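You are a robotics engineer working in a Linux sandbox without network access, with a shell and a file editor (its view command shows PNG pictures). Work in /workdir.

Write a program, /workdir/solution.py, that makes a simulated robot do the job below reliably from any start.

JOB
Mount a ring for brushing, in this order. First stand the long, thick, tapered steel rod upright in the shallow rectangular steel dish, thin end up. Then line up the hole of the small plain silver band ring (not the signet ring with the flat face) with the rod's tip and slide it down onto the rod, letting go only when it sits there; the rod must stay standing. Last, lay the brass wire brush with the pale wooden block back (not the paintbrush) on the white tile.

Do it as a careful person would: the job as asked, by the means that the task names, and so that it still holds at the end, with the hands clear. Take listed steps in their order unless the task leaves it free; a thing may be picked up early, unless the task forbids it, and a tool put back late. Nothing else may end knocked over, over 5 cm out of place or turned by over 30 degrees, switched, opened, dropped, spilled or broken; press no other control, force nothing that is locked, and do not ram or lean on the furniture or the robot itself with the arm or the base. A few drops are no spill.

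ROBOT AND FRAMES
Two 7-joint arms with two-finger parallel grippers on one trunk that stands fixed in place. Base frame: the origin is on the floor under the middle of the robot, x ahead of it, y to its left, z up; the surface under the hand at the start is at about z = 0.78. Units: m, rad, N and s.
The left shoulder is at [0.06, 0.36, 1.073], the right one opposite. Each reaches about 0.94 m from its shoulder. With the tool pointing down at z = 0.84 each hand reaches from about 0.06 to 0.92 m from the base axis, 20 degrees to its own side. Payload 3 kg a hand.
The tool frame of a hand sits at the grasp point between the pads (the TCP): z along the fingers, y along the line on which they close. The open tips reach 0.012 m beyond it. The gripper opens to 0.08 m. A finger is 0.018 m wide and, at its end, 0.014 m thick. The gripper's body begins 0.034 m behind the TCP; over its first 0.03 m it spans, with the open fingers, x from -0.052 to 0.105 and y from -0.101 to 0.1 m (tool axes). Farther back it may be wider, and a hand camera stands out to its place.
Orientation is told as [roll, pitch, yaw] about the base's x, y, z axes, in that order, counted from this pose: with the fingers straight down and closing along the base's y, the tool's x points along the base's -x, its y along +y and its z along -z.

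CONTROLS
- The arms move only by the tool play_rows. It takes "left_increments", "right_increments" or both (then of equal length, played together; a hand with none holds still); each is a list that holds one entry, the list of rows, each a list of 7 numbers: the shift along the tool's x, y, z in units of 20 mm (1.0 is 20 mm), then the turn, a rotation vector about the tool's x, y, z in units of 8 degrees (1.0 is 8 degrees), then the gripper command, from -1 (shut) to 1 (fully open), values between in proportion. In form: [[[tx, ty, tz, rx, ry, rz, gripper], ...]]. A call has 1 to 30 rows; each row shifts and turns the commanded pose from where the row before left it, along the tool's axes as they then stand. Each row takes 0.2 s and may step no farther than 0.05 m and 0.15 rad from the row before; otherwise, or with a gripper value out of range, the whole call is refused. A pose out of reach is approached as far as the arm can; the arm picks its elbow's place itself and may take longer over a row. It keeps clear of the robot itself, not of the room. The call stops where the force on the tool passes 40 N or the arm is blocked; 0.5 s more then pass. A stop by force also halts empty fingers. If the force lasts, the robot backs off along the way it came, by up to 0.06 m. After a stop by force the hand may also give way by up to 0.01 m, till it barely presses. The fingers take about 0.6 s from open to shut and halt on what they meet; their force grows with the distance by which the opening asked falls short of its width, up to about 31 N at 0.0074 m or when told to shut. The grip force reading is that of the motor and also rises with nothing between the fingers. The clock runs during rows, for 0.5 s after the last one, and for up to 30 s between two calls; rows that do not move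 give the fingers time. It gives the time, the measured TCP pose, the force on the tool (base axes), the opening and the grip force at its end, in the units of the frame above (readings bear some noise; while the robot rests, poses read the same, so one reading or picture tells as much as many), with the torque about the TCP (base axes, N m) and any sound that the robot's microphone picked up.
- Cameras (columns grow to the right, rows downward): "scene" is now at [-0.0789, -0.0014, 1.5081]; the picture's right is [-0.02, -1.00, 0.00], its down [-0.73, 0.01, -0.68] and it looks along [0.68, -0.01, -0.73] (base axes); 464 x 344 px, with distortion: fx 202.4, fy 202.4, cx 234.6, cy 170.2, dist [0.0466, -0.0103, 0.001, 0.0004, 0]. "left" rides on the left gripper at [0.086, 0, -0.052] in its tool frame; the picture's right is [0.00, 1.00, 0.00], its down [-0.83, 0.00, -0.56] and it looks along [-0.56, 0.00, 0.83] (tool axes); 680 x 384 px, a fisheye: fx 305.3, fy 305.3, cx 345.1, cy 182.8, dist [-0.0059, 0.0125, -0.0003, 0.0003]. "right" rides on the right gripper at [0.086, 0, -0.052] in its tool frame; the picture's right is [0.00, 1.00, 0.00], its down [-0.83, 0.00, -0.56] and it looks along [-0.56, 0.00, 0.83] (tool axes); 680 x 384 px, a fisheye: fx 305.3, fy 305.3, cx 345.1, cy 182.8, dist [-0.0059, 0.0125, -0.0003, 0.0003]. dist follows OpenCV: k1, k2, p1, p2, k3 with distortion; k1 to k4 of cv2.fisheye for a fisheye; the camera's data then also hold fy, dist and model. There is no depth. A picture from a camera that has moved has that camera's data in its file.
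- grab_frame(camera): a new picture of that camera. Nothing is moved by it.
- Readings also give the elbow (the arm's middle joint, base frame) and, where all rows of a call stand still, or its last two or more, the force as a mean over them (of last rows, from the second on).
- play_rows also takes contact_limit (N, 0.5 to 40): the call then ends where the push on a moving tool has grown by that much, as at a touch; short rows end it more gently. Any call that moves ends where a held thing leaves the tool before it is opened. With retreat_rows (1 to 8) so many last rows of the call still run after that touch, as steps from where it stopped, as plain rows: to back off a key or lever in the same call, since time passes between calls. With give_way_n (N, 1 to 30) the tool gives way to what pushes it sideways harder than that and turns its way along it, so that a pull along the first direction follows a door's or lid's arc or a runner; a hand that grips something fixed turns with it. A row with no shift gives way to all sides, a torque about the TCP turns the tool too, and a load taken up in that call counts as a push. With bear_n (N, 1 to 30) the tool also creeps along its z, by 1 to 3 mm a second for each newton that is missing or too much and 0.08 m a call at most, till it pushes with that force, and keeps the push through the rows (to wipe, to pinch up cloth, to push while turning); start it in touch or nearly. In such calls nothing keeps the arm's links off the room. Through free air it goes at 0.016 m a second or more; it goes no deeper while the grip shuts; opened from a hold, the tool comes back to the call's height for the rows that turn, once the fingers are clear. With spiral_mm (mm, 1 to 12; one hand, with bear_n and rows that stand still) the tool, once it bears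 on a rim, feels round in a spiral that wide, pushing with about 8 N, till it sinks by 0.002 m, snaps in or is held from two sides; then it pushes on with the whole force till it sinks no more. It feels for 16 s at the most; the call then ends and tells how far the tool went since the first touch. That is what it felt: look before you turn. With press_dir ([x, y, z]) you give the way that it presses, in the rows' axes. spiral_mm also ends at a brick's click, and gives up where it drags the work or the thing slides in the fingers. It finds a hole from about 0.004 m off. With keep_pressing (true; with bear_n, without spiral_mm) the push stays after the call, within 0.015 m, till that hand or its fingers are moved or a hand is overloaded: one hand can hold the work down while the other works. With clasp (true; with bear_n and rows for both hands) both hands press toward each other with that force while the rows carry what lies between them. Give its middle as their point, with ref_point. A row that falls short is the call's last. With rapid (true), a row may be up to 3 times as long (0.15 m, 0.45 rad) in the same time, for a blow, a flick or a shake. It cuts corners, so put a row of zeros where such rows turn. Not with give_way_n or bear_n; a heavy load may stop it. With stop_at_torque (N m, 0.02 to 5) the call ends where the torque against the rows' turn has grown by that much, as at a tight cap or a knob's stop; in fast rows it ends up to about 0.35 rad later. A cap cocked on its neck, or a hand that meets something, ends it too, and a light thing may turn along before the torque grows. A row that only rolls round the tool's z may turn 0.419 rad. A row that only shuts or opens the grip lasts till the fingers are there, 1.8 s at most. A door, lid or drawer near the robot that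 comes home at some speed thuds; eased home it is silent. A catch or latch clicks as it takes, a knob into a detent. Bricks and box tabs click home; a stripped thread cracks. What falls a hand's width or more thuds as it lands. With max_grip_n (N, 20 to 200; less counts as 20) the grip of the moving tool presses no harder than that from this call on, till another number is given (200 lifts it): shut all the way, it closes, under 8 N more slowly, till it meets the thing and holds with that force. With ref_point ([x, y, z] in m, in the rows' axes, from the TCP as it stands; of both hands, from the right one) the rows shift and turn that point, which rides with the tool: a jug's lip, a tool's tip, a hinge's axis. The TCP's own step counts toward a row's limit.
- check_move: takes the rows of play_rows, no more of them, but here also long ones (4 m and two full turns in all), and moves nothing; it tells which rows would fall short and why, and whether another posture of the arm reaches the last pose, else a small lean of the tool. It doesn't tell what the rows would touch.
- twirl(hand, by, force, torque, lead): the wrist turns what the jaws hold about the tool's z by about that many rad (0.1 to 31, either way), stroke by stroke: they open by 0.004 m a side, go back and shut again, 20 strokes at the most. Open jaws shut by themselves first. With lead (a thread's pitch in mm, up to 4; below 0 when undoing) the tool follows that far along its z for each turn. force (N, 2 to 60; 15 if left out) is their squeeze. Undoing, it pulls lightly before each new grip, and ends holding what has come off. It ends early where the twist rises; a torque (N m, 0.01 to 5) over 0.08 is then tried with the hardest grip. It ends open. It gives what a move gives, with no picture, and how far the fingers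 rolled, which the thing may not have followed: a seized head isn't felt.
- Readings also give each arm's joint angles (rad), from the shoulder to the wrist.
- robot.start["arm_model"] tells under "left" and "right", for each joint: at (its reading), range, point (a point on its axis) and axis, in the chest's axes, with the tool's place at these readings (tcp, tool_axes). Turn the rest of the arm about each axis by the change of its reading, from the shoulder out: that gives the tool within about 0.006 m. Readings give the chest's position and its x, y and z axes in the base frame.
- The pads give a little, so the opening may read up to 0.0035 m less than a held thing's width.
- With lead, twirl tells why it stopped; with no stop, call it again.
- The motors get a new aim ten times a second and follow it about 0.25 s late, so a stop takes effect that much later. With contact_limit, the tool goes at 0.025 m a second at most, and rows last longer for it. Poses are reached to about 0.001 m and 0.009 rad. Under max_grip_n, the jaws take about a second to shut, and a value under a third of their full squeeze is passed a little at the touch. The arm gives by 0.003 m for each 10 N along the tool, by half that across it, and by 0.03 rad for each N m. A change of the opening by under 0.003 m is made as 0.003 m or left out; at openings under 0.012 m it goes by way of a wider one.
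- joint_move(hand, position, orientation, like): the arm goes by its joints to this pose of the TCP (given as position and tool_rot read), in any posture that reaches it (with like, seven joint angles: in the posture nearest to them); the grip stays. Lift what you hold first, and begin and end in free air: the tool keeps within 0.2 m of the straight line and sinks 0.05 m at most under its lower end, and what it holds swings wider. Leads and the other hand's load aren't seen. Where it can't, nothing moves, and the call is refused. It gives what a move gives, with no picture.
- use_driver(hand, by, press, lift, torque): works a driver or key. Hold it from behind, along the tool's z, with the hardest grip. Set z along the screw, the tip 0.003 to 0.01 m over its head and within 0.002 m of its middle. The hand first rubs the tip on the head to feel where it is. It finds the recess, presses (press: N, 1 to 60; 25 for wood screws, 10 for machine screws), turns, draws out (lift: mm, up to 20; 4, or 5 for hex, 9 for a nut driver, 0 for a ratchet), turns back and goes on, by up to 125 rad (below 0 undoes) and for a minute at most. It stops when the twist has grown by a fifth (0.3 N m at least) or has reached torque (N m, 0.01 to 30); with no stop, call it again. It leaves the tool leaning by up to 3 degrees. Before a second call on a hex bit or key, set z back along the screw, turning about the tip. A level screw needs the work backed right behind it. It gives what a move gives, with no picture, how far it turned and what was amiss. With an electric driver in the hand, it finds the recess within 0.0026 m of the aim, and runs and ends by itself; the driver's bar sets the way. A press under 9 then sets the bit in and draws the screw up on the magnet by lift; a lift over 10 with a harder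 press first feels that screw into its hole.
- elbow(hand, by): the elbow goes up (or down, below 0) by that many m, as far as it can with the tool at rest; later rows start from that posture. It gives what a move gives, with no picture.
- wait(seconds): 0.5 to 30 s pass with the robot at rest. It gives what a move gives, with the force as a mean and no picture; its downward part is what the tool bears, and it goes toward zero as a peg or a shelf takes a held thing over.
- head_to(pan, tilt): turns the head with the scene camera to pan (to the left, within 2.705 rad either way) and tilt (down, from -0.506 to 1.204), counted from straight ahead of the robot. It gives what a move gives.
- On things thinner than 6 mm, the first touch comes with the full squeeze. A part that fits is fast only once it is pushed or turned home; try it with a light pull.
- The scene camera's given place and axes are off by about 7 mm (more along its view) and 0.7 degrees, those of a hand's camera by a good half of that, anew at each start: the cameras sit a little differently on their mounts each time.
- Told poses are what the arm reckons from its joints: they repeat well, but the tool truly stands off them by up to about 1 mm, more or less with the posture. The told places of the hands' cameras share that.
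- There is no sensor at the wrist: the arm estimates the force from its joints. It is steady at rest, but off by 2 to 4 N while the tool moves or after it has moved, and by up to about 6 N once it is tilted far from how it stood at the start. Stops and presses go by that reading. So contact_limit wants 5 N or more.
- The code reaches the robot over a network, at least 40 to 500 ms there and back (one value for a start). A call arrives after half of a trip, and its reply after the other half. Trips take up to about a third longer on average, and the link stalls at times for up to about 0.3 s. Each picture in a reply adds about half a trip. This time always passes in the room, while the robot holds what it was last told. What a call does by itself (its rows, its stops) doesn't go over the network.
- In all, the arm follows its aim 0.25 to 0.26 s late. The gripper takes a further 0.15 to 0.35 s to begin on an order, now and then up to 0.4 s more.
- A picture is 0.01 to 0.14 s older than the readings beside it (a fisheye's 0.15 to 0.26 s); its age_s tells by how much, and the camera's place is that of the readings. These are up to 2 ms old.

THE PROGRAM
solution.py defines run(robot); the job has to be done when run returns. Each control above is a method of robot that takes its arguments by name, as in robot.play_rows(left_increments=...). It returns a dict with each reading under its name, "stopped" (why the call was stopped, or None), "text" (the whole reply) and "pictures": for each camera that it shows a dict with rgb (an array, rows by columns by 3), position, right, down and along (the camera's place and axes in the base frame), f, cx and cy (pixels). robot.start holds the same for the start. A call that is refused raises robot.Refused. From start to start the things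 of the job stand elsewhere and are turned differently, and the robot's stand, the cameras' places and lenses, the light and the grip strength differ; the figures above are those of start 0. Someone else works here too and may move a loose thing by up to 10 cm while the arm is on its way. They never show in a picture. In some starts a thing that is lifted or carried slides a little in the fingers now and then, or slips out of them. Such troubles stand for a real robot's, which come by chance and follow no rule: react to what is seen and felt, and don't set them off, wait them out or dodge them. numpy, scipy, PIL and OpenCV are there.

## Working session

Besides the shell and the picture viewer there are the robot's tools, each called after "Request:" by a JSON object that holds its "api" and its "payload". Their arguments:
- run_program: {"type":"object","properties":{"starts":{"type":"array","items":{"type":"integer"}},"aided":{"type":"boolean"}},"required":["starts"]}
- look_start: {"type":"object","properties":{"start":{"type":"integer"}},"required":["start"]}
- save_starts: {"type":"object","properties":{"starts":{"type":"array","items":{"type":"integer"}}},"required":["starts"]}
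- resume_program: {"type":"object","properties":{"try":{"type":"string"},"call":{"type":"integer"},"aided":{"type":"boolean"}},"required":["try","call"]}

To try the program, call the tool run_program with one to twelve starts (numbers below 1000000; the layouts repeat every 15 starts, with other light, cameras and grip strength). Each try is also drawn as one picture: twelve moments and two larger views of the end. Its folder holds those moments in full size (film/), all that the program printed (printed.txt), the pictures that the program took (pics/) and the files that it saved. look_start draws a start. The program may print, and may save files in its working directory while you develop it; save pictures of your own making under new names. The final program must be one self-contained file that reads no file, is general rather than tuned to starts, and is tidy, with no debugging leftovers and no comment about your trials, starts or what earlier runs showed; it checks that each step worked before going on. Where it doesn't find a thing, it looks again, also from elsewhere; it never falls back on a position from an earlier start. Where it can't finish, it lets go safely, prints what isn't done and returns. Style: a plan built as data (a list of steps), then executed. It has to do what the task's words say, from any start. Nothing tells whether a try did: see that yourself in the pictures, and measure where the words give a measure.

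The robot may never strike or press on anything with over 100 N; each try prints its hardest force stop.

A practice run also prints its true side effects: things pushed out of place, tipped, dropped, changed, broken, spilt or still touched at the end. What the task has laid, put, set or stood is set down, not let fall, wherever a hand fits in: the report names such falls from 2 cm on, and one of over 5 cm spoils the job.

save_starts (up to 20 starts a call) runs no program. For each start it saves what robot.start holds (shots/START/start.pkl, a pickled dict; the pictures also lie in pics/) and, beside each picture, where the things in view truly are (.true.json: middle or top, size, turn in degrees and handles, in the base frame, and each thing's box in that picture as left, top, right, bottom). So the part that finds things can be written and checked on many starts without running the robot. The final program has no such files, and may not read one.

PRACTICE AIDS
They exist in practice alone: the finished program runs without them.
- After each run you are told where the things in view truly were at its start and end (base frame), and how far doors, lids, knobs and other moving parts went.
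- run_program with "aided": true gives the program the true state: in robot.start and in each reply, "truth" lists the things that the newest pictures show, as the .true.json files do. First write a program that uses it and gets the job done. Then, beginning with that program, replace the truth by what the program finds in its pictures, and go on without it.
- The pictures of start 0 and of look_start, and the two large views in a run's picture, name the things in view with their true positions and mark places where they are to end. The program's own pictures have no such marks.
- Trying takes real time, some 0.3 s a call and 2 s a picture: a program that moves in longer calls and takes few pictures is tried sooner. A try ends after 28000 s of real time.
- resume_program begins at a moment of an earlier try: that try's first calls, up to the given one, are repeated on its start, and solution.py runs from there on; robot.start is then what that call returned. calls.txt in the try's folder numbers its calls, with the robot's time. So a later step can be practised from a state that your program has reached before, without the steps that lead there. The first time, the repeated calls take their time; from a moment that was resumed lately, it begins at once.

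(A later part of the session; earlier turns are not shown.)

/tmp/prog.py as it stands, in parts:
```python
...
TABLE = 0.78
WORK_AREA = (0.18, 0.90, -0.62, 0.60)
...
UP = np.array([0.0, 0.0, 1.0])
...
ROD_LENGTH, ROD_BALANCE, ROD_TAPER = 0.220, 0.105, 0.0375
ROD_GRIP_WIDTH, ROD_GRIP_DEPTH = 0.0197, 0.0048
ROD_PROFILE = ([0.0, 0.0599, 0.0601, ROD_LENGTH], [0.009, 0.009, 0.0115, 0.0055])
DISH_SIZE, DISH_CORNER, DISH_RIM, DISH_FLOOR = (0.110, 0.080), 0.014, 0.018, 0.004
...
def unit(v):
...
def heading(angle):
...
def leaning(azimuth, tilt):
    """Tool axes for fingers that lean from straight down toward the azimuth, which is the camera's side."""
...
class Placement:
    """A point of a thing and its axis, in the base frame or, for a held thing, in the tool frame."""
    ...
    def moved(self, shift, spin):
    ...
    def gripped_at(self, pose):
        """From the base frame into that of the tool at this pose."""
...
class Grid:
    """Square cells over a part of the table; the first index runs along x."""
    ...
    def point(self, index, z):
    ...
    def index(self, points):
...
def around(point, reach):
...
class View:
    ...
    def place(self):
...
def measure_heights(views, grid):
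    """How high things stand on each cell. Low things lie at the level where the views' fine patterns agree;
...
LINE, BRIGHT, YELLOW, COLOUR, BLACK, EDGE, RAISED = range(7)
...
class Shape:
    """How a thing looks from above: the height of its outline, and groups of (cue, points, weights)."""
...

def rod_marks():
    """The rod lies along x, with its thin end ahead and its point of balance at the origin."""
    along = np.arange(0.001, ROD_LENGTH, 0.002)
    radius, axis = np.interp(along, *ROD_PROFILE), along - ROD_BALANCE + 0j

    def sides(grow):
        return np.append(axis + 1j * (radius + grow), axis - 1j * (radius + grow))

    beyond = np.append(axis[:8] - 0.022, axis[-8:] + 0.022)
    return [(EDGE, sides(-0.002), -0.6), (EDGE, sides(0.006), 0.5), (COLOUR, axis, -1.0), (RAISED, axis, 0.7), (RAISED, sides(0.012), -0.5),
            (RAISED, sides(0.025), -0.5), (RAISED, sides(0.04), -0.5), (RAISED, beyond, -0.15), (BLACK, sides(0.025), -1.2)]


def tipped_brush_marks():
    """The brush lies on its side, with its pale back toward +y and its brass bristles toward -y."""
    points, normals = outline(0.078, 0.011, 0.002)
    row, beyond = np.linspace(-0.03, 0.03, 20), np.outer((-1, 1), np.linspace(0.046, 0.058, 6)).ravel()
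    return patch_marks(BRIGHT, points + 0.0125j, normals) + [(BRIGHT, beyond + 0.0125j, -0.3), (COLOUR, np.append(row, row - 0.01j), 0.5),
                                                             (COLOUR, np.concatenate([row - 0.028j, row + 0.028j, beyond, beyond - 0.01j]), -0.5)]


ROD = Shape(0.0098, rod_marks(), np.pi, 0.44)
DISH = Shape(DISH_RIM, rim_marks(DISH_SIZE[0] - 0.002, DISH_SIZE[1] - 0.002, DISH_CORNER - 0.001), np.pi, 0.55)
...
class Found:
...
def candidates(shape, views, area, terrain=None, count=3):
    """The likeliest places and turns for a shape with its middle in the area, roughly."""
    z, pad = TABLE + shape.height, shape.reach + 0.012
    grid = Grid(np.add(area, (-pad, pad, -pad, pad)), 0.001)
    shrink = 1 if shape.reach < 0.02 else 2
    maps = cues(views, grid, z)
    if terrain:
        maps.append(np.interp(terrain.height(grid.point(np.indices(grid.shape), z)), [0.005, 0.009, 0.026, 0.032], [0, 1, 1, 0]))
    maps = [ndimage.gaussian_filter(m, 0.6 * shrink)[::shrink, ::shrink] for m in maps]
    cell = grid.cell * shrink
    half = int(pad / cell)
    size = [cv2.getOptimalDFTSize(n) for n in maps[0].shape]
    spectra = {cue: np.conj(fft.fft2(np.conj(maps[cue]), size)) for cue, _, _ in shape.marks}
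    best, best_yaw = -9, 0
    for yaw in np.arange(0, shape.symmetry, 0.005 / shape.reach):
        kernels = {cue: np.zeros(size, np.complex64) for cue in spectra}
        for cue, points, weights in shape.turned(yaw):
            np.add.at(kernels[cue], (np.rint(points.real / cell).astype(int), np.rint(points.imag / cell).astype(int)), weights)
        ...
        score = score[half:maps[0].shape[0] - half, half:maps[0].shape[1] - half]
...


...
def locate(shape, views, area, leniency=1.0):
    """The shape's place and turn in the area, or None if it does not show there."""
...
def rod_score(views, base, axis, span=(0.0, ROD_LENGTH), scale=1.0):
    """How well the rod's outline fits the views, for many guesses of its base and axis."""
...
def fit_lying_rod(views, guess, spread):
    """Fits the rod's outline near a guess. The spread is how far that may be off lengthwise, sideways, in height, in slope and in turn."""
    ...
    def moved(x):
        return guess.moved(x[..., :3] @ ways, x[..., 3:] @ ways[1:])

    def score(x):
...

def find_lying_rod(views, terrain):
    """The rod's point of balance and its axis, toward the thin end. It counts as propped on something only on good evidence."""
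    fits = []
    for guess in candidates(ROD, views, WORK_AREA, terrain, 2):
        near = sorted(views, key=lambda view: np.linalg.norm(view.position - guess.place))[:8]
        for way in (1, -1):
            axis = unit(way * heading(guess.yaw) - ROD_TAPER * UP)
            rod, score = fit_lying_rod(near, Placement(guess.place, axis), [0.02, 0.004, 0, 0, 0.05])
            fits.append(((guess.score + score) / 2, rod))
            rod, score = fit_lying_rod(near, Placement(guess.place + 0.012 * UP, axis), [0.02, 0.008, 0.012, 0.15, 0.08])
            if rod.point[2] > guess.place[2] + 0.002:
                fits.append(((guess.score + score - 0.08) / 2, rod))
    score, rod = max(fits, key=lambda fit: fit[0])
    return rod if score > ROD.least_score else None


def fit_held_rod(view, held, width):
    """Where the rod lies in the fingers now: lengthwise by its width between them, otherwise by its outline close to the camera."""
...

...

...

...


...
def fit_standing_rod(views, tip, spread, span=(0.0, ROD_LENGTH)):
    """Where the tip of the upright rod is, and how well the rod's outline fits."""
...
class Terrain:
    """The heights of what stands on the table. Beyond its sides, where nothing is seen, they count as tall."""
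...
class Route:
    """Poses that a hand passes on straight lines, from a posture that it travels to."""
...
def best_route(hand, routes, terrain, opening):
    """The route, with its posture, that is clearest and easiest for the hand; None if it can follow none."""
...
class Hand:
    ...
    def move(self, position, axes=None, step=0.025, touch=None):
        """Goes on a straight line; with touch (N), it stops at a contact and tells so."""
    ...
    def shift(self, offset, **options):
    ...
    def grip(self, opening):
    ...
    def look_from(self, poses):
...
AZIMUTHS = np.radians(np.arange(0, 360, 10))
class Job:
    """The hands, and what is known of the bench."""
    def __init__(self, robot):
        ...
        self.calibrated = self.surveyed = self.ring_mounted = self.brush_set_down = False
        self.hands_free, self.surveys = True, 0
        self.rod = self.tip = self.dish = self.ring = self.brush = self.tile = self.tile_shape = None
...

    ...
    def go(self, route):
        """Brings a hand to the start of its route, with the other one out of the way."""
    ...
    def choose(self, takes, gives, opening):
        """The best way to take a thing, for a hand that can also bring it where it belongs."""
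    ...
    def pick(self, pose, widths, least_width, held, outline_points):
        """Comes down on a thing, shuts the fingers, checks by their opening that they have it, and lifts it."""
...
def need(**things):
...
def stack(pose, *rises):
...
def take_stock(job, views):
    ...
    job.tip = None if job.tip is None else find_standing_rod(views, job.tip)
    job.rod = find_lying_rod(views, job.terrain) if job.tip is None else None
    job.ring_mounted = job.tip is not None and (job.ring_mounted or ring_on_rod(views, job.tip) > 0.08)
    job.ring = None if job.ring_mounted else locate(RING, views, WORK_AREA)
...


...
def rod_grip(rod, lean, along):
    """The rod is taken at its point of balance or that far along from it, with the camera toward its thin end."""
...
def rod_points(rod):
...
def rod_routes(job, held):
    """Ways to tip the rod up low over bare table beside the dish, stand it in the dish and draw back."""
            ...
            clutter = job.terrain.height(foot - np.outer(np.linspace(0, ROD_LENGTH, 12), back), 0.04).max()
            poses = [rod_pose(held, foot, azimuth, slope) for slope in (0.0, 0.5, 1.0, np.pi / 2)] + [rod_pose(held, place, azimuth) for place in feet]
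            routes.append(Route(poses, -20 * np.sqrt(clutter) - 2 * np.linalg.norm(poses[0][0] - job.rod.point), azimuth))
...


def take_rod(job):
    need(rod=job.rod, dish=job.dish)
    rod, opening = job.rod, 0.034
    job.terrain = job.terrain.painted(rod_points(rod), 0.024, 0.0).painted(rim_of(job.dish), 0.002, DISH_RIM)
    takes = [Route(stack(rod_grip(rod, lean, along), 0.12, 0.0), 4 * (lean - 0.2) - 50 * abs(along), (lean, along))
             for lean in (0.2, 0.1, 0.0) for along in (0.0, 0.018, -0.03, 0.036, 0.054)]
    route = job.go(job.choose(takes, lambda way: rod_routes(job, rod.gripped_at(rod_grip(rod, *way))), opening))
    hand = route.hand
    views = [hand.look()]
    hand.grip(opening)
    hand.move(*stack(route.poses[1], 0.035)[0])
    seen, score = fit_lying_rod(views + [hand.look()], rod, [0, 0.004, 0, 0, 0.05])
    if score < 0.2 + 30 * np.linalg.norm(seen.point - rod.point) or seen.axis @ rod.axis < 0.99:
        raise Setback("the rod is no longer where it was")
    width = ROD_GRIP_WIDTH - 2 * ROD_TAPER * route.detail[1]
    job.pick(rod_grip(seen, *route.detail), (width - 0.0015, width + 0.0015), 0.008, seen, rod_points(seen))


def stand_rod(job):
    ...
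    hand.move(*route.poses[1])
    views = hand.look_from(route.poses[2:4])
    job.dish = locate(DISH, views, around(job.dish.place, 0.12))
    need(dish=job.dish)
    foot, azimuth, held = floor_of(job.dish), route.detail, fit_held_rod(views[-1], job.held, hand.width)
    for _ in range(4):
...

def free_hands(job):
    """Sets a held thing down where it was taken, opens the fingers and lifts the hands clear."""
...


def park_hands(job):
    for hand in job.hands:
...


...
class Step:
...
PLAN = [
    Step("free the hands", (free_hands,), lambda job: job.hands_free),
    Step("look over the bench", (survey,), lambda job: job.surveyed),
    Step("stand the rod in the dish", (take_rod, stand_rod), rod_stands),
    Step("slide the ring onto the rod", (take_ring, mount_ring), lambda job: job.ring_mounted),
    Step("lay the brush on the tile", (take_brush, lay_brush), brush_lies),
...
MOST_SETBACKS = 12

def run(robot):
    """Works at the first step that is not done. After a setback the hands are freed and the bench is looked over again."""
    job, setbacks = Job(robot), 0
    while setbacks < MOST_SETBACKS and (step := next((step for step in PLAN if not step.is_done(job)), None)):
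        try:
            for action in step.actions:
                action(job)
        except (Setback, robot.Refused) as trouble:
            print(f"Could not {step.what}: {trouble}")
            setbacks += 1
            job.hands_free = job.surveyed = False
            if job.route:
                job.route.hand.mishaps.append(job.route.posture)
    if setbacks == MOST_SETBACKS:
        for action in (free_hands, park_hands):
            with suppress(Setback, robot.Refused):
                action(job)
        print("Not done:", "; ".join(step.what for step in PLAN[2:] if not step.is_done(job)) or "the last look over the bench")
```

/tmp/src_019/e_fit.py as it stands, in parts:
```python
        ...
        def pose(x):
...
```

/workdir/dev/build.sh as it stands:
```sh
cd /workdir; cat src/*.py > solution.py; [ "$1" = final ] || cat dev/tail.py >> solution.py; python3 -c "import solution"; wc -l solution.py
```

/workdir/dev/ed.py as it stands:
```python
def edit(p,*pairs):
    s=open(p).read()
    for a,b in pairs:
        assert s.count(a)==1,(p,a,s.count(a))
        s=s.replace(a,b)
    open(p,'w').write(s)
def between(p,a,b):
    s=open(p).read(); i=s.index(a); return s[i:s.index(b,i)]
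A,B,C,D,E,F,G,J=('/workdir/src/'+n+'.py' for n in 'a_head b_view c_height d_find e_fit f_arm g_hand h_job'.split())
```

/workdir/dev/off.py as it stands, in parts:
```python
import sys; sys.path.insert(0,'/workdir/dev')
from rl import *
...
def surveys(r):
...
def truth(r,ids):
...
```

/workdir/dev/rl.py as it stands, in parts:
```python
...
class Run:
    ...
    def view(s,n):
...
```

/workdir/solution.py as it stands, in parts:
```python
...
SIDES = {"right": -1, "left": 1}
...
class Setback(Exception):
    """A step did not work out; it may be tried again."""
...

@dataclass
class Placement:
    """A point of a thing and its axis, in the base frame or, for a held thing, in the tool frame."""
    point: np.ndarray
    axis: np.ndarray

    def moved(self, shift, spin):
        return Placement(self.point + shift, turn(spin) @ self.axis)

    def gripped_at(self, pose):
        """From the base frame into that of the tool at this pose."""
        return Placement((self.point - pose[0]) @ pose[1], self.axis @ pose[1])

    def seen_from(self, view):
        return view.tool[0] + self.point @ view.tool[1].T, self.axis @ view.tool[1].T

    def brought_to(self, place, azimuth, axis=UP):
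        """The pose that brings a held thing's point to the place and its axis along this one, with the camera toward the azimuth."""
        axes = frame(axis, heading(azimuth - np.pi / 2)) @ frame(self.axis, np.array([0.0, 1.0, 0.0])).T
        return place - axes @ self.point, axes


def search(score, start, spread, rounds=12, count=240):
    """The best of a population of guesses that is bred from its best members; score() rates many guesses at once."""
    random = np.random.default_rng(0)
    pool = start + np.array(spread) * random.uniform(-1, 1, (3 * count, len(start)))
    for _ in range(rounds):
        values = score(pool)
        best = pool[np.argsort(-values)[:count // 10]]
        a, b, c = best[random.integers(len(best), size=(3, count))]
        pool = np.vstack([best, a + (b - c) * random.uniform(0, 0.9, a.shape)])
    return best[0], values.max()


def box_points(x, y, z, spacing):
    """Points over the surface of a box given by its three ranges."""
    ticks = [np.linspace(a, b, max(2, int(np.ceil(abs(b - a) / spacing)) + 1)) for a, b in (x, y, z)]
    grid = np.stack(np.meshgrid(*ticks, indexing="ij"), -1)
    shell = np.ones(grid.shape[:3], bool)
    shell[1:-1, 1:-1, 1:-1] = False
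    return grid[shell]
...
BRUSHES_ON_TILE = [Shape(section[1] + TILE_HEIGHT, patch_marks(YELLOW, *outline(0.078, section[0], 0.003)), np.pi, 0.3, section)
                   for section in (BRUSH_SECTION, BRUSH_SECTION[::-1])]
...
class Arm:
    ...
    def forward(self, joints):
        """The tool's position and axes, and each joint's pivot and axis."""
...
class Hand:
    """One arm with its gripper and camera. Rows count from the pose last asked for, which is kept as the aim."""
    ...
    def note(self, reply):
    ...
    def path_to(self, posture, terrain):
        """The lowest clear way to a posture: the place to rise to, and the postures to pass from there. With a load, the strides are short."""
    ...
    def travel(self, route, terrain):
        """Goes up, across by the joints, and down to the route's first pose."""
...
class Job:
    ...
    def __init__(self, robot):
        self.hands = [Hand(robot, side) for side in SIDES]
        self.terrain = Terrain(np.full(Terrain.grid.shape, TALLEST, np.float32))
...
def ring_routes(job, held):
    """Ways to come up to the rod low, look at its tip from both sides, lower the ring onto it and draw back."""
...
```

```bash
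cd /workdir && cat > /tmp/e4.py <<'E'
import sys; sys.path.insert(0,'/workdir/dev')
from ed import *
edit(D,(between(D,'def rod_marks','def tipped_brush_marks'),'''def rod_marks(free):
    """The rod lies along x, with its thin end ahead, its point of balance at the origin and bare table at these distances beside it."""
    along = np.arange(0.001, ROD_LENGTH, 0.002)
    radius, axis = np.interp(along, *ROD_PROFILE), along - ROD_BALANCE + 0j

    def sides(grow):
        return np.append(axis + 1j * (radius + grow), axis - 1j * (radius + grow))

    beyond = np.append(axis[:8] - 0.022, axis[-8:] + 0.022)
    return [(EDGE, sides(-0.002), -0.6), (EDGE, sides(0.006), 0.5), (COLOUR, axis, -1.0), (BLACK, sides(0.025), -1.2),
            (RAISED, axis, 0.7), (RAISED, beyond, -0.15)] + [(RAISED, sides(distance), -0.5) for distance in free]


'''),
('ROD = Shape(0.0098, rod_marks(), np.pi, 0.44)','ROD = Shape(0.0098, rod_marks((0.012, 0.025, 0.04)), np.pi, 0.44)\nPROPPED_ROD = Shape(0.02, rod_marks((0.012,)), np.pi, 0.42)'),
('[0.005, 0.009, 0.026, 0.032]','[0.005, 0.009, 2.6 * shape.height, 3.2 * shape.height]'))
edit(E,('''        return guess.moved(x[..., :3] @ ways, x[..., 3:] @ ways[1:])
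''','''        rod = guess.moved(x[..., :3] @ ways, x[..., 3:] @ ways[1:])
        resting = TABLE + (ROD_PROFILE[1] - np.subtract(ROD_PROFILE[0], ROD_BALANCE) * rod.axis[..., 2:]).max(-1)
        rod.point[..., 2] = np.maximum(rod.point[..., 2], resting)
        return rod
'''),
(between(E,'def find_lying_rod','def fit_held_rod'),'''def find_lying_rod(views, terrain):
    """The rod's point of balance and its axis, toward the thin end. It lies flat on the table or, failing that, propped on something."""
    for shape, spread in ((ROD, [0.02, 0.004, 0, 0, 0.05]), (PROPPED_ROD, [0.03, 0.006, 0.02, 0.18, 0.06])):
        fits = []
        for guess in candidates(shape, views, WORK_AREA, terrain, 2):
            near = sorted(views, key=lambda view: np.linalg.norm(view.position - guess.place))[:8]
            for way in (1, -1):
                flat = Placement(np.append(guess.place[:2], TABLE + ROD.height), unit(way * heading(guess.yaw) - ROD_TAPER * UP))
                rod, score = fit_lying_rod(near, flat, spread)
                fits.append(((guess.score + score) / 2, rod))
        score, rod = max(fits, key=lambda fit: fit[0])
        if score > shape.least_score:
            return rod
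    return None


'''))
edit(J,('for slope in (0.0, 0.5, 1.0, np.pi / 2)]','for slope in (0.0, 0.5, 1.0)]'),
('''    views = hand.look_from(route.poses[2:4])
    job.dish = locate(DISH, views, around(job.dish.place, 0.12))''','''    views = hand.look_from(route.poses[2:3])
    job.dish = locate(DISH, views, around(job.dish.place, 0.12))'''),
('fit_held_rod(views[-1], job.held','fit_held_rod(views[0], job.held'),
('''def take_rod(job):
    need(rod=job.rod, dish=job.dish)
''','''def take_rod(job):
    need(rod=job.rod, dish=job.dish)
    (take_lying_rod if job.tip is None else take_standing_rod)(job)


def take_standing_rod(job):
    """A rod that has come to stand outside the dish is taken from the side."""
    grips = [(job.rod.point - ROD_GRIP_DEPTH * axes[:, 2], axes) for axes in (leaning(azimuth, 1.4) for azimuth in AZIMUTHS)]
    takes = [Route([(position - 0.12 * axes[:, 2], axes), (position, axes)]) for position, axes in grips]
    route = job.go(job.choose(takes, lambda _: rod_routes(job, job.rod.gripped_at(grips[0])), 0.08))
    job.tip = None
    job.pick(route.poses[1], ROD_GRIP_WIDTH + np.array([-0.0015, 0.0015]), 0.008, job.rod, rod_points(job.rod))


def take_lying_rod(job):
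'''),
('''    width = ROD_GRIP_WIDTH - 2 * ROD_TAPER * route.detail[1]
    job.pick(rod_grip(seen, *route.detail), (width - 0.0015, width + 0.0015),''','''    widths = ROD_GRIP_WIDTH - 2 * ROD_TAPER * route.detail[1] + np.array([-0.0015, 0.0015])
    job.pick(rod_grip(seen, *route.detail), widths,'''),
('if job.tip is None else None\n    job.ring_mounted','if job.tip is None else Placement(job.tip - (ROD_LENGTH - ROD_BALANCE) * UP, UP)\n    job.ring_mounted'),
(between(J,'def free_hands','def park_hands'),'''def free_hand(job):
    """Sets a held thing down where it was taken, opens the fingers and draws the hand clear. A rod that was let go may be standing there."""
    hand = job.route.hand
    if hand.load is not None:
        with suppress(Setback):
            job.go(best_route(hand, [Route(stack(job.taken, 0.06))], job.obstacles, 0.0))
    if hand.load is not None:
        hand.move(np.append(hand.aim[0][:2], job.taken[0][2] - 0.008), step=0.0015, touch=10)
    if job.tip is None and job.held is not None:
        job.tip = np.append(hand.pose[0][:2], TABLE + DISH_FLOOR + ROD_LENGTH)
    if hand.opening == 0:
        hand.grip(max(0.03, hand.width + 0.02))
    for offset in (-0.04 * hand.aim[1][:, 2], np.clip(1.05 - hand.pose[0][2], 0, 0.15) * UP):
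        with suppress(Setback):
            hand.shift(offset)
    job.route = None


'''),
('''    Step("free the hands", (free_hands,), lambda job: job.hands_free),
    Step("look over the bench", (survey,), lambda job: job.surveyed),
''','''    Step("free the hand", (free_hand,), lambda job: job.surveyed or job.route is None),
    Step("look over the bench", (survey,), lambda job: job.surveyed),
'''),
('job.hands_free = job.surveyed = False','job.surveyed = False'),
('self.hands_free, self.surveys = True, 0','self.surveys = 0'),
)
s=open(J).read()
edit(J,(s[s.index('def run(robot)'):],'''def run(robot):
    """Works at the first step that is not done. After a setback the hand is freed and the bench is looked over again."""
    job, setbacks = Job(robot), 0
    while setbacks < MOST_SETBACKS and (step := next((step for step in PLAN if not step.is_done(job)), None)):
        try:
            for action in step.actions:
                action(job)
        except (Setback, robot.Refused) as trouble:
            print(f"Could not {step.what}: {trouble}")
            setbacks += 1
            job.surveyed = False
            if job.route:
                job.route.hand.mishaps.append(job.route.posture)
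    for step in PLAN[:2] + PLAN[-1:]:
        with suppress(Setback, robot.Refused):
            if not step.is_done(job):
                step.actions[0](job)
    for step in PLAN:
        if not step.is_done(job):
            print("Not done:", step.what)
'''))
E
python3 /tmp/e4.py && sh dev/build.sh && cat > dev/t_prop.py <<'E'
from off import *
import prog
_f=prog.fit_lying_rod
def f(*a):
    r=_f(*a); print('     ',r[0].point.round(3),r[0].axis.round(2),'%.2f'%r[1]); return r
prog.fit_lying_rod=f
for d,k,c in (('021_start53',-1,(0.66,-0.33)),('021_start55',-1,(0.6,-0.24)),('021_start54',-1,(0.63,-0.27)),('021_start55',2,(0.64,-0.19)),('021_start52',1,(0.65,-0.15)))[int(sys.argv[1])::2]:
    r=Run(d); ids=surveys(r)[k]; vs=[r.view(i) for i in ids]; t=Terrain(measure_heights(vs,Terrain.grid))
    grid = Grid(around(c, 0.06), 0.004); bases = grid.point(np.indices(grid.shape).reshape(2, -1), TABLE + DISH_FLOOR)
    base = bases[rod_score(vs, bases, np.tile(UP, (len(bases), 1)), scale=2.0).argmax()]
    print(d,k,'standing',fit_standing_rod(vs, base + ROD_LENGTH * UP, 0.004),truth(r,ids)['rod']['centre'])
    print('  ',find_lying_rod(vs,t))
E
export OMP_NUM_THREADS=1 OPENBLAS_NUM_THREADS=1; (dev/py dev/t_prop.py 0 > /tmp/p0.txt 2>&1 &  sleep 3; dev/py dev/t_prop.py 1 > /tmp/p1.txt 2>&1; wait); cat /tmp/p0.txt /tmp/p1.txt
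```

```text
1466 solution.py
021_start53 -1 standing (array([ 0.6339, -0.3176,  1.008 ]), np.float64(0.21847245143142385)) [0.689, -0.396, 0.804]
      [ 0.729 -0.457  0.79 ] [-0.61  0.79 -0.04] 0.27
      [ 0.715 -0.435  0.79 ] [ 0.54 -0.84 -0.04] 0.29
      [0.665 0.091 0.79 ] [ 0.02  1.   -0.04] 0.24
      [0.665 0.124 0.79 ] [ 0.01 -1.   -0.04] 0.26
      [ 0.689 -0.404  0.794] [-0.55  0.83  0.05] 0.39
      [ 0.688 -0.393  0.805] [ 0.54 -0.82 -0.17] 0.49
      [0.664 0.053 0.806] [ 0.01  1.   -0.05] 0.35
      [0.665 0.083 0.805] [ 0.02 -1.   -0.06] 0.35
   Placement(point=array([ 0.6881, -0.3926,  0.8046]), axis=array([ 0.5433, -0.823 , -0.1658]))
021_start54 -1 standing (array([ 0.6437, -0.2813,  1.004 ]), np.float64(0.7763650995808314)) [0.645, -0.282, 0.894]
      [ 0.659 -0.353  0.79 ] [ 0.28  0.96 -0.04] 0.31
      [ 0.654 -0.37   0.79 ] [-0.26 -0.97 -0.04] 0.29
      [0.663 0.012 0.79 ] [ 0.01  1.   -0.04] 0.27
      [0.663 0.138 0.79 ] [ 0.01 -1.   -0.04] 0.26
      [ 0.665 -0.355  0.792] [0.19 0.98 0.02] 0.32
      [ 0.667 -0.343  0.802] [-0.14 -0.98  0.13] 0.34
      [0.662 0.057 0.806] [ 0.01  1.   -0.05] 0.36
      [0.663 0.069 0.805] [ 0.02 -1.   -0.06] 0.34
   None
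021_start52 1 standing (array([ 0.6459, -0.098 ,  1.001 ]), np.float64(0.1851510709667498)) [0.674, -0.129, 0.79]
      [ 0.676 -0.132  0.79 ] [-0.73  0.68 -0.04] 0.43
      [ 0.669 -0.126  0.79 ] [ 0.76 -0.65 -0.04] 0.63
      [ 0.611 -0.272  0.79 ] [-0.46  0.89 -0.04] 0.29
      [ 0.611 -0.261  0.79 ] [ 0.46 -0.89 -0.04] 0.23
   Placement(point=array([ 0.669 , -0.1258,  0.7898]), axis=array([ 0.763 , -0.6453, -0.0375]))
021_start55 -1 standing (array([ 0.5392, -0.2181,  1.002 ]), np.float64(0.22636609394769544)) [0.504, -0.197, 0.799]
      [ 0.597 -0.306  0.79 ] [ 0.43  0.9  -0.04] 0.25
      [ 0.598 -0.307  0.79 ] [-0.37 -0.93 -0.04] 0.22
      [ 0.638 -0.203  0.79 ] [ 0.37  0.93 -0.04] 0.27
      [ 0.648 -0.197  0.79 ] [-0.41 -0.91 -0.04] 0.31
      [ 0.507 -0.2    0.8  ] [-0.84  0.53 -0.13] 0.53
      [ 0.499 -0.196  0.8  ] [ 0.86 -0.5   0.1 ] 0.42
      [ 0.636 -0.196  0.794] [0.3  0.95 0.05] 0.28
      [ 0.645 -0.19   0.792] [-0.36 -0.93  0.01] 0.34
   Placement(point=array([ 0.5071, -0.2002,  0.8003]), axis=array([-0.8353,  0.5346, -0.1287]))
021_start55 2 standing (array([ 0.583 , -0.1859,  1.0017]), np.float64(0.1761782593161518)) [0.65, -0.188, 0.79]
      [ 0.654 -0.191  0.79 ] [-0.78  0.63 -0.04] 0.42
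      [ 0.646 -0.185  0.79 ] [ 0.79 -0.62 -0.04] 0.58
      [ 0.539 -0.295  0.79 ] [ 0.33  0.94 -0.04] 0.24
      [ 0.55  -0.274  0.79 ] [-0.36 -0.93 -0.04] 0.22
   Placement(point=array([ 0.6456, -0.1853,  0.7898]), axis=array([ 0.7874, -0.6153, -0.0375]))
```

```bash
cd /workdir && cat > /tmp/e5.py <<'E'
import sys; sys.path.insert(0,'/workdir/dev')
from ed import *
s=open(J).read()
edit(J,(s[s.index('@dataclass\nclass Step'):],'''@dataclass
class Step:
    what: str
    actions: tuple
    is_done: object


TAKING_STOCK = [
    Step("free the hand", (free_hand,), lambda job: job.surveyed or job.route is None),
    Step("look over the bench", (survey,), lambda job: job.surveyed),
]
WORK = [
    Step("stand the rod in the dish", (take_rod, stand_rod), rod_stands),
    Step("slide the ring onto the rod", (take_ring, mount_ring), lambda job: job.ring_mounted),
    Step("lay the brush on the tile", (take_brush, lay_brush), brush_lies),
]
LEAVING = [Step("draw the hands back", (park_hands,), lambda job: all(map(is_parked, job.hands)))]
PLAN = TAKING_STOCK + WORK + LEAVING
MOST_SETBACKS = 12


def open_steps(job, steps):
    return (step for step in steps if not step.is_done(job))


def attempt(job, step):
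    """Carries out a step. A setback reopens the steps that take stock, and the posture in which it came is avoided from then on."""
    try:
        for action in step.actions:
            action(job)
    except (Setback, job.robot.Refused) as trouble:
        print(f"Could not {step.what}: {trouble}")
        job.setbacks, job.surveyed = job.setbacks + 1, False
        if job.route:
            job.route.hand.mishaps.append(job.route.posture)


def run(robot):
    job = Job(robot)
    while job.setbacks < MOST_SETBACKS and (step := next(open_steps(job, PLAN), None)):
        attempt(job, step)
    for step in open_steps(job, TAKING_STOCK + LEAVING):
        attempt(job, step)
    for step in open_steps(job, PLAN):
        print("Not done:", step.what)
'''),
('        self.hands = [Hand(robot, side) for side in SIDES]','        self.robot, self.hands = robot, [Hand(robot, side) for side in SIDES]'),
('self.surveys = 0','self.surveys = self.setbacks = 0'))
E
python3 /tmp/e5.py; cat > dev/scen_mix.py <<'E'

# ----- practice scenario: let things fall on purpose -----
_drops = [0, 0]
_rng = np.random.default_rng()
def _truth(hand, name):
    for side in ('scene', hand.side):
        for t in hand.robot.grab_frame(camera=side).get('truth') or []:
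            if t['name'] == name: return t['centre'], t.get('tilt'), t['yaw']
def _let_go(hand, offset, n, held_rows, opening=0.08):
    step = offset @ hand.aim[1] / 0.02 / n
    rows = [[*map(float, step), 0, 0, 0, -1 if i < held_rows else opening / 0.04 - 1] for i in range(n)]
    hand.note(hand.robot.play_rows(**{hand.side + '_increments': [rows]})); hand.aim = hand.pose; hand.opening = opening; hand.load = None
_stand = stand_rod
def stand_rod(job):
    _drops[0] += 1
    if _drops[0] > len(ROD_DROPS): return _stand(job)
    kind, hand = ROD_DROPS[_drops[0] - 1], job.route.hand
    route = job.go(best_route(hand, rod_routes(job, job.held), job.terrain, 0.07))
    for pose in route.poses[1:3]: hand.move(*pose)
    beside = route.poses[3][0] + 0.12 * unit((route.poses[2][0] - route.poses[3][0]) * (1, 1, 0))
    hand.move(beside, route.poses[3][1])
    if kind == 'stand': hand.shift(-0.025 * UP); _let_go(hand, 0 * UP, 4, 0)
    else: _let_go(hand, route.poses[3][0] - hand.aim[0], 6, 3)
    hand.robot.wait(seconds=3)
    print('Dropped', kind, hand.pose[0], _truth(hand, 'ring mandrel'), _truth(hand, 'steel dish'))
    raise Setback('practice drop')
_mount = mount_ring
def mount_ring(job):
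    _drops[1] += 1
    if _drops[1] > RING_DROPS: return _mount(job)
    hand = job.route.hand
    route = best_route(hand, ring_routes(job, job.held), job.terrain, 0.05)
    start, stops = hand.path_to(route.posture, job.obstacles)
    k = _rng.integers(max(1, len(stops) - 1) // (1 + (_drops[1] < RING_DROPS)) + 0) if len(stops) > 2 else 0
    hand.path_to = lambda *a: (start, stops[:k + 1])
    at, axes = hand.arm.forward(stops)[:2]
    hand.travel(Route([(at[k], axes[k])], posture=route.posture), job.obstacles); del hand.path_to
    _let_go(hand, 0.08 * unit((route.poses[0][0] - hand.aim[0] + 1e-4) * (1, 1, 0)), 3, 0, 0.04)
    hand.robot.wait(seconds=2)
    print('Dropped ring', hand.pose[0], 'tilt %.2f' % np.arccos((hand.pose[1] @ job.held.axis)[2]), _truth(hand, 'plain band ring'))
    raise Setback('practice drop')
WORK[0].actions = (take_rod, stand_rod); WORK[1].actions = (take_ring, mount_ring)
del PLAN[4]
BRUSHES = BRUSHES_ON_TILE = []
E
sh dev/build.sh; cat dev/scen_mix.py >> solution.py; echo "ROD_DROPS, RING_DROPS, MOST_SETBACKS = ['stand', 'rim'], 2, 7" >> solution.py; python3 -c "import solution"
```

```text
1473 solution.py
```

Request:
{"api": "run_program", "payload": {"starts": [56,57,58,59], "aided": true}}

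```text
start 56: the program ran to its end; ended at 1595 s after 896 calls; force stops 0; side effects: ring plain was dropped, not set down; picture: runs/022_start56/film.png
truly, at the start (base frame, m): ring mandrel middle [0.651, 0.054, 0.789], turned -105.0 degrees; done dish top [0.622, -0.173, 0.784], turned 77.0 degrees; plain band ring middle [0.328, 0.233, 0.786], turned 129.0 degrees; brass wire brush middle [0.389, -0.353, 0.798], turned -48.0 degrees; white tile top [0.295, 0.143, 0.786], turned -94.0 degrees; polishing mop middle [0.52, 0.283, 0.888], turned to -0.0 degrees (shut 0.0, open 360.0); steel dish middle [0.622, -0.173, 0.789], turned 77.0 degrees; square needle file middle [0.489, -0.254, 0.783], turned -92.0 degrees; round needle file middle [0.467, -0.246, 0.783], turned -89.0 degrees; fine emery stick middle [0.454, 0.199, 0.783], turned -89.0 degrees; flat needle file middle [0.445, -0.238, 0.783], turned -86.0 degrees; coarse emery stick middle [0.428, 0.199, 0.783], turned -93.0 degrees; bench polisher middle [0.52, 0.42, 0.859], turned -90.0 degrees; pink plastic bowl middle [0.505, -0.015, 0.8], turned -90.0 degrees; borax cake middle [0.505, -0.015, 0.794], turned -90.0 degrees; polisher switch middle [0.456, 0.385, 0.809], turned to 13.0 degrees (shut 13.0, open -13.0)
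truly, at the end (base frame, m): ring mandrel middle [0.627, -0.181, 0.894], turned -176.0 degrees; done dish top [0.621, -0.171, 0.784], turned 77.0 degrees; plain band ring middle [0.421, 0.093, 0.793], turned 126.0 degrees; brass wire brush middle [0.389, -0.353, 0.798], turned -48.0 degrees; white tile top [0.295, 0.143, 0.786], turned -94.0 degrees; bath lid middle [0.469, -0.79, 0.908], turned to -0.0 degrees (shut 0.0, open 105.0); steel bench block middle [0.365, -0.53, 0.79], turned -82.0 degrees; scale tare button middle [0.439, -0.615, 0.799], slid to -0.0 (shut 0.0, open 0.002); bench polisher middle [0.52, 0.42, 0.859], turned -90.0 degrees; ultrasonic bath middle [0.47, -0.79, 0.842], turned -90.0 degrees; bench polisher plug middle [0.62, 0.637, 0.885], turned 0.0 degrees; soldering brick middle [0.281, -0.364, 0.798], turned -90.0 degrees; scale middle [0.525, -0.56, 0.789], turned -90.0 degrees; bath switch middle [0.41, -0.84, 0.816], turned to 13.0 degrees (shut 13.0, open -13.0); rouge bar middle [0.37, 0.37, 0.791], turned -75.0 degrees; round-nose pliers middle [0.47, -0.423, 0.784], turned 6.0 degrees
truly, parts that move: polishing mop turns from 0 (shut) to 360 (open) degrees: -0 at the start, -0 to -0 on the way, -0 at the end; polisher switch turns from 13 (shut) to -13 (open) degrees: 13 at the start, 13 to 13 on the way, 13 at the end; round-nose pliers handle turns from 0 (shut) to 28 (open) degrees: 0 at the start, 0 to 0 on the way, 0 at the end; flat-nose pliers handle turns from 0 (shut) to 28 (open) degrees: 0 at the start, 0 to 0 on the way, 0 at the end; scale tare button slides from 0 (shut) to 2 (open) mm: -0 at the start, -0 to -0 on the way, -0 at the end; tweezers arm turns from 0 (shut) to 4 (open) degrees: 0 at the start, 0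 to 0 on the way, 0 at the end; bath lid turns from 0 (shut) to 105 (open) degrees: -0 at the start, -0 to -0 on the way, -0 at the end; catch drawer slides from 0 (shut) to 270 (open) mm: 0 at the start, 0 to 0 on the way, 0 at the end
.132, 0.799], 168, -13.0) ([0.62, -0.171, 0.789], 0, 77.0)
Could not stand the rod in the dish: practice drop
Could not stand the rod in the dish: stopped in row 14 (right hand): the arm was blocked; the commanded pose is now the measured one
Dropped ring [0.4602 0.0521 0.9265] tilt 0.28 ([0.322, 0.019, 0.786], 178, 122.0)
Could not slide the ring onto the rod: practice drop
Dropped ring [0.4633 0.0422 0.8662] tilt 0.02 ([0.421, 0.093, 0.793], 180, 126.0)
Could not slide the ring onto the rod: practice drop
Could not slide the ring onto the rod: the ring is not to be seen
Could not slide the ring onto the rod: the ring is not to be seen
Not done: slide the ring onto the rod
END clock 1594.9

start 57: the program ran to its end; ended at 1346 s after 836 calls; force stops 0; side effects: none; picture: runs/022_start57/film.png
truly, at the start (base frame, m): ring mandrel middle [0.619, 0.092, 0.79], turned 82.0 degrees; done dish top [0.659, -0.202, 0.784], turned 160.0 degrees; plain band ring middle [0.225, 0.154, 0.786], turned -26.0 degrees; brass wire brush middle [0.241, -0.224, 0.798], turned -165.0 degrees; white tile top [0.295, 0.143, 0.786], turned -94.0 degrees; polishing mop middle [0.52, 0.283, 0.888], turned to -0.0 degrees (shut 0.0, open 360.0); steel dish middle [0.659, -0.202, 0.789], turned 160.0 degrees; square needle file middle [0.489, -0.254, 0.783], turned -92.0 degrees; round needle file middle [0.467, -0.246, 0.783], turned -89.0 degrees; flat needle file middle [0.445, -0.238, 0.783], turned -86.0 degrees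; pink plastic bowl middle [0.505, -0.015, 0.8], turned -90.0 degrees; borax cake middle [0.505, -0.015, 0.794], turned -90.0 degrees; bench polisher middle [0.52, 0.42, 0.859], turned -90.0 degrees; polisher switch middle [0.456, 0.385, 0.809], turned to 13.0 degrees (shut 13.0, open -13.0); fine emery stick middle [0.454, 0.199, 0.783], turned -89.0 degrees; coarse emery stick middle [0.428, 0.199, 0.783], turned -93.0 degrees
truly, at the end (base frame, m): ring mandrel middle [0.668, -0.19, 0.894], turned 38.0 degrees; done dish top [0.667, -0.187, 0.784], turned 137.0 degrees; plain band ring middle [0.333, 0.22, 0.788], turned 130.0 degrees; brass wire brush middle [0.241, -0.224, 0.798], turned -165.0 degrees; white tile top [0.295, 0.143, 0.786], turned -94.0 degrees; bath lid middle [0.469, -0.79, 0.908], turned to -0.0 degrees (shut 0.0, open 105.0); steel bench block middle [0.365, -0.53, 0.79], turned -82.0 degrees; scale tare button middle [0.439, -0.615, 0.799], slid to -0.0 (shut 0.0, open 0.002); bench polisher middle [0.52, 0.42, 0.859], turned -90.0 degrees; ultrasonic bath middle [0.47, -0.79, 0.842], turned -90.0 degrees; bench polisher plug middle [0.62, 0.637, 0.885], turned 0.0 degrees; soldering brick middle [0.281, -0.364, 0.798], turned -90.0 degrees; scale middle [0.525, -0.56, 0.789], turned -90.0 degrees; bath switch middle [0.41, -0.84, 0.816], turned to 13.0 degrees (shut 13.0, open -13.0); rouge bar middle [0.37, 0.37, 0.791], turned -75.0 degrees; round-nose pliers middle [0.47, -0.423, 0.784], turned 6.0 degrees
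truly, parts that move: polishing mop turns from 0 (shut) to 360 (open) degrees: -0 at the start, -0 to -0 on the way, -0 at the end; polisher switch turns from 13 (shut) to -13 (open) degrees: 13 at the start, 13 to 13 on the way, 13 at the end; flat-nose pliers handle turns from 0 (shut) to 28 (open) degrees: 0 at the start, 0 to 0 on the way, 0 at the end; round-nose pliers handle turns from 0 (shut) to 28 (open) degrees: 0 at the start, 0 to 0 on the way, 0 at the end; scale tare button slides from 0 (shut) to 2 (open) mm: -0 at the start, -0 to -0 on the way, -0 at the end; tweezers arm turns from 0 (shut) to 4 (open) degrees: 0 at the start, 0 to 0 on the way, 0 at the end; bath lid turns from 0 (shut) to 105 (open) degrees: -0 at the start, -0 to -0 on the way, -0 at the end; catch drawer slides from 0 (shut) to 270 (open) mm: 0 at the start, 0 to 0 on the way, 0 at the end
) ([0.659, -0.202, 0.789], 0, 160.0)
Could not stand the rod in the dish: practice drop
Dropped rim [ 0.6538 -0.2006  0.9198] ([0.631, -0.217, 0.886], 116, 69.0) ([0.659, -0.202, 0.789], 0, 160.0)
Could not stand the rod in the dish: practice drop
Could not slide the ring onto the rod: the ring is not to be seen
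Dropped ring [0.4057 0.0633 0.8659] tilt 0.37 ([0.333, 0.22, 0.788], 90, 130.0)
Could not slide the ring onto the rod: practice drop
Could not slide the ring onto the rod: the ring is not to be seen
Could not slide the ring onto the rod: the ring is not to be seen
Could not slide the ring onto the rod: the ring is not to be seen
Not done: slide the ring onto the rod
END clock 1346.1

start 58: the program ran to its end; ended at 1141 s after 801 calls; force stops 0; side effects: pink bowl was pushed out of place; picture: runs/022_start58/film.png
truly, at the start (base frame, m): ring mandrel middle [0.668, 0.078, 0.79], turned -145.0 degrees; done dish top [0.651, -0.24, 0.784], turned -14.0 degrees; plain band ring middle [0.376, 0.162, 0.786], turned 31.0 degrees; brass wire brush middle [0.374, -0.306, 0.798], turned -76.0 degrees; white tile top [0.295, 0.143, 0.786], turned -94.0 degrees; polishing mop middle [0.52, 0.283, 0.888], turned to -0.0 degrees (shut 0.0, open 360.0); square needle file middle [0.489, -0.254, 0.783], turned -92.0 degrees; round needle file middle [0.467, -0.246, 0.783], turned -89.0 degrees; flat needle file middle [0.445, -0.238, 0.783], turned -86.0 degrees; flat-nose pliers middle [0.35, -0.228, 0.784], turned 9.0 degrees; flat-nose pliers handle middle [0.35, -0.217, 0.783], turned to 0.0 degrees (shut 0.0, open 28.0); steel dish middle [0.651, -0.24, 0.789], turned -14.0 degrees; fine emery stick middle [0.454, 0.199, 0.783], turned -89.0 degrees; bench polisher middle [0.52, 0.42, 0.859], turned -90.0 degrees; round-nose pliers handle middle [0.464, -0.411, 0.783], turned to 0.0 degrees (shut 0.0, open 28.0); coarse emery stick middle [0.428, 0.199, 0.783], turned -93.0 degrees
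truly, at the end (base frame, m): ring mandrel middle [0.877, -0.051, 0.79], turned -43.0 degrees; done dish top [0.626, -0.231, 0.784], turned -40.0 degrees; plain band ring middle [0.376, 0.162, 0.786], turned 31.0 degrees; brass wire brush middle [0.374, -0.306, 0.798], turned -76.0 degrees; white tile top [0.295, 0.143, 0.786], turned -94.0 degrees; bath lid middle [0.469, -0.79, 0.908], turned to -0.0 degrees (shut 0.0, open 105.0); steel bench block middle [0.365, -0.53, 0.79], turned -82.0 degrees; scale tare button middle [0.439, -0.615, 0.799], slid to -0.0 (shut 0.0, open 0.002); bench polisher middle [0.52, 0.42, 0.859], turned -90.0 degrees; ultrasonic bath middle [0.47, -0.79, 0.842], turned -90.0 degrees; bench polisher plug middle [0.62, 0.637, 0.885], turned 0.0 degrees; soldering brick middle [0.281, -0.364, 0.798], turned -90.0 degrees; scale middle [0.525, -0.56, 0.789], turned -90.0 degrees; bath switch middle [0.41, -0.84, 0.816], turned to 13.0 degrees (shut 13.0, open -13.0); rouge bar middle [0.37, 0.37, 0.791], turned -75.0 degrees; round-nose pliers middle [0.47, -0.423, 0.784], turned 6.0 degrees
truly, parts that move: polishing mop turns from 0 (shut) to 360 (open) degrees: -0 at the start, -0 to -0 on the way, -0 at the end; flat-nose pliers handle turns from 0 (shut) to 28 (open) degrees: 0 at the start, 0 to 0 on the way, 0 at the end; round-nose pliers handle turns from 0 (shut) to 28 (open) degrees: 0 at the start, 0 to 0 on the way, 0 at the end; polisher switch turns from 13 (shut) to -13 (open) degrees: 13 at the start, 13 to 13 on the way, 13 at the end; scale tare button slides from 0 (shut) to 2 (open) mm: -0 at the start, -0 to -0 on the way, -0 at the end; tweezers arm turns from 0 (shut) to 4 (open) degrees: 0 at the start, 0 to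 0 on the way, 0 at the end; bath lid turns from 0 (shut) to 105 (open) degrees: -0 at the start, -0 to -0 on the way, -0 at the end; catch drawer slides from 0 (shut) to 270 (open) mm: 0 at the start, 0 to 0 on the way, 0 at the end
75  0.9195] ([0.681, -0.309, 0.802], 80, 114.0) ([0.657, -0.205, 0.789], 0, -53.0)
Could not stand the rod in the dish: practice drop
Could not stand the rod in the dish: stopped in row 8 (right hand): the arm was blocked (forearm on something outside); the commanded pose is now the measured one
Could not stand the rod in the dish: the place is out of reach or too cramped
Could not stand the rod in the dish: the place is out of reach or too cramped
Could not stand the rod in the dish: the place is out of reach or too cramped
Could not stand the rod in the dish: the place is out of reach or too cramped
Not done: stand the rod in the dish
Not done: slide the ring onto the rod
END clock 1140.8

start 59: the program ran to its end; ended at 1325 s after 827 calls; force stops 0; side effects: none; picture: runs/022_start59/film.png
truly, at the start (base frame, m): ring mandrel middle [0.662, -0.148, 0.789], turned 93.0 degrees; done dish top [0.559, -0.266, 0.784], turned -95.0 degrees; plain band ring middle [0.258, 0.273, 0.786], turned 149.0 degrees; brass wire brush middle [0.241, -0.223, 0.798], turned -165.0 degrees; white tile top [0.295, 0.143, 0.786], turned -94.0 degrees; polishing mop middle [0.52, 0.283, 0.888], turned to -0.0 degrees (shut 0.0, open 360.0); steel dish middle [0.559, -0.266, 0.789], turned -95.0 degrees; pink plastic bowl middle [0.505, -0.015, 0.8], turned -90.0 degrees; borax cake middle [0.505, -0.015, 0.794], turned -90.0 degrees; fine emery stick middle [0.454, 0.2, 0.783], turned -89.0 degrees; round-nose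 pliers handle middle [0.464, -0.411, 0.783], turned to 0.0 degrees (shut 0.0, open 28.0); square needle file middle [0.489, -0.254, 0.783], turned -92.0 degrees; coarse emery stick middle [0.428, 0.2, 0.783], turned -93.0 degrees; round-nose pliers middle [0.471, -0.423, 0.784], turned 6.0 degrees; round needle file middle [0.467, -0.246, 0.783], turned -89.0 degrees; flat needle file middle [0.445, -0.238, 0.783], turned -86.0 degrees
truly, at the end (base frame, m): ring mandrel middle [0.557, -0.263, 0.894], turned -29.0 degrees; done dish top [0.559, -0.266, 0.784], turned -95.0 degrees; brass wire brush middle [0.241, -0.223, 0.798], turned -165.0 degrees; white tile top [0.295, 0.143, 0.786], turned -94.0 degrees; bath lid middle [0.469, -0.79, 0.908], turned to -0.0 degrees (shut 0.0, open 105.0); steel bench block middle [0.365, -0.53, 0.79], turned -82.0 degrees; scale tare button middle [0.439, -0.615, 0.799], slid to -0.0 (shut 0.0, open 0.002); bench polisher middle [0.52, 0.42, 0.859], turned -90.0 degrees; ultrasonic bath middle [0.47, -0.79, 0.842], turned -90.0 degrees; bench polisher plug middle [0.62, 0.638, 0.885], turned 0.0 degrees; soldering brick middle [0.281, -0.364, 0.798], turned -90.0 degrees; scale middle [0.525, -0.56, 0.789], turned -90.0 degrees; bath switch middle [0.41, -0.84, 0.816], turned to 13.0 degrees (shut 13.0, open -13.0); rouge bar middle [0.37, 0.37, 0.791], turned -75.0 degrees; round-nose pliers middle [0.471, -0.423, 0.784], turned 6.0 degrees; round-nose pliers handle middle [0.464, -0.411, 0.783], turned to 0.0 degrees (shut 0.0, open 28.0)
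truly, parts that move: polishing mop turns from 0 (shut) to 360 (open) degrees: -0 at the start, -0 to -0 on the way, -0 at the end; round-nose pliers handle turns from 0 (shut) to 28 (open) degrees: 0 at the start, 0 to 0 on the way, 0 at the end; polisher switch turns from 13 (shut) to -13 (open) degrees: 13 at the start, 13 to 13 on the way, 13 at the end; flat-nose pliers handle turns from 0 (shut) to 28 (open) degrees: 0 at the start, 0 to 0 on the way, 0 at the end; scale tare button slides from 0 (shut) to 2 (open) mm: -0 at the start, -0 to -0 on the way, -0 at the end; tweezers arm turns from 0 (shut) to 4 (open) degrees: 0 at the start, 0 to 0 on the way, 0 at the end; bath lid turns from 0 (shut) to 105 (open) degrees: -0 at the start, -0 to -0 on the way, -0 at the end; catch drawer slides from 0 (shut) to 270 (open) mm: 0 at the start, 0 to 0 on the way, 0 at the end
Could not stand the rod in the dish: the thing slipped out of the fingers
Dropped rim [ 0.5546 -0.2613  0.9204] ([0.528, -0.266, 0.887], 101, 35.0) ([0.559, -0.266, 0.789], 0, -95.0)
Could not stand the rod in the dish: practice drop
Dropped ring [0.3682 0.0008 0.8401] tilt 0.49 ([0.393, 0.036, 0.788], 90, -97.0)
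Could not slide the ring onto the rod: practice drop
Could not slide the ring onto the rod: the ring is not to be seen
Could not slide the ring onto the rod: the ring is not to be seen
Could not slide the ring onto the rod: the ring is not to be seen
Could not slide the ring onto the rod: the ring is not to be seen
Not done: slide the ring onto the rod
END clock 1325.2
```

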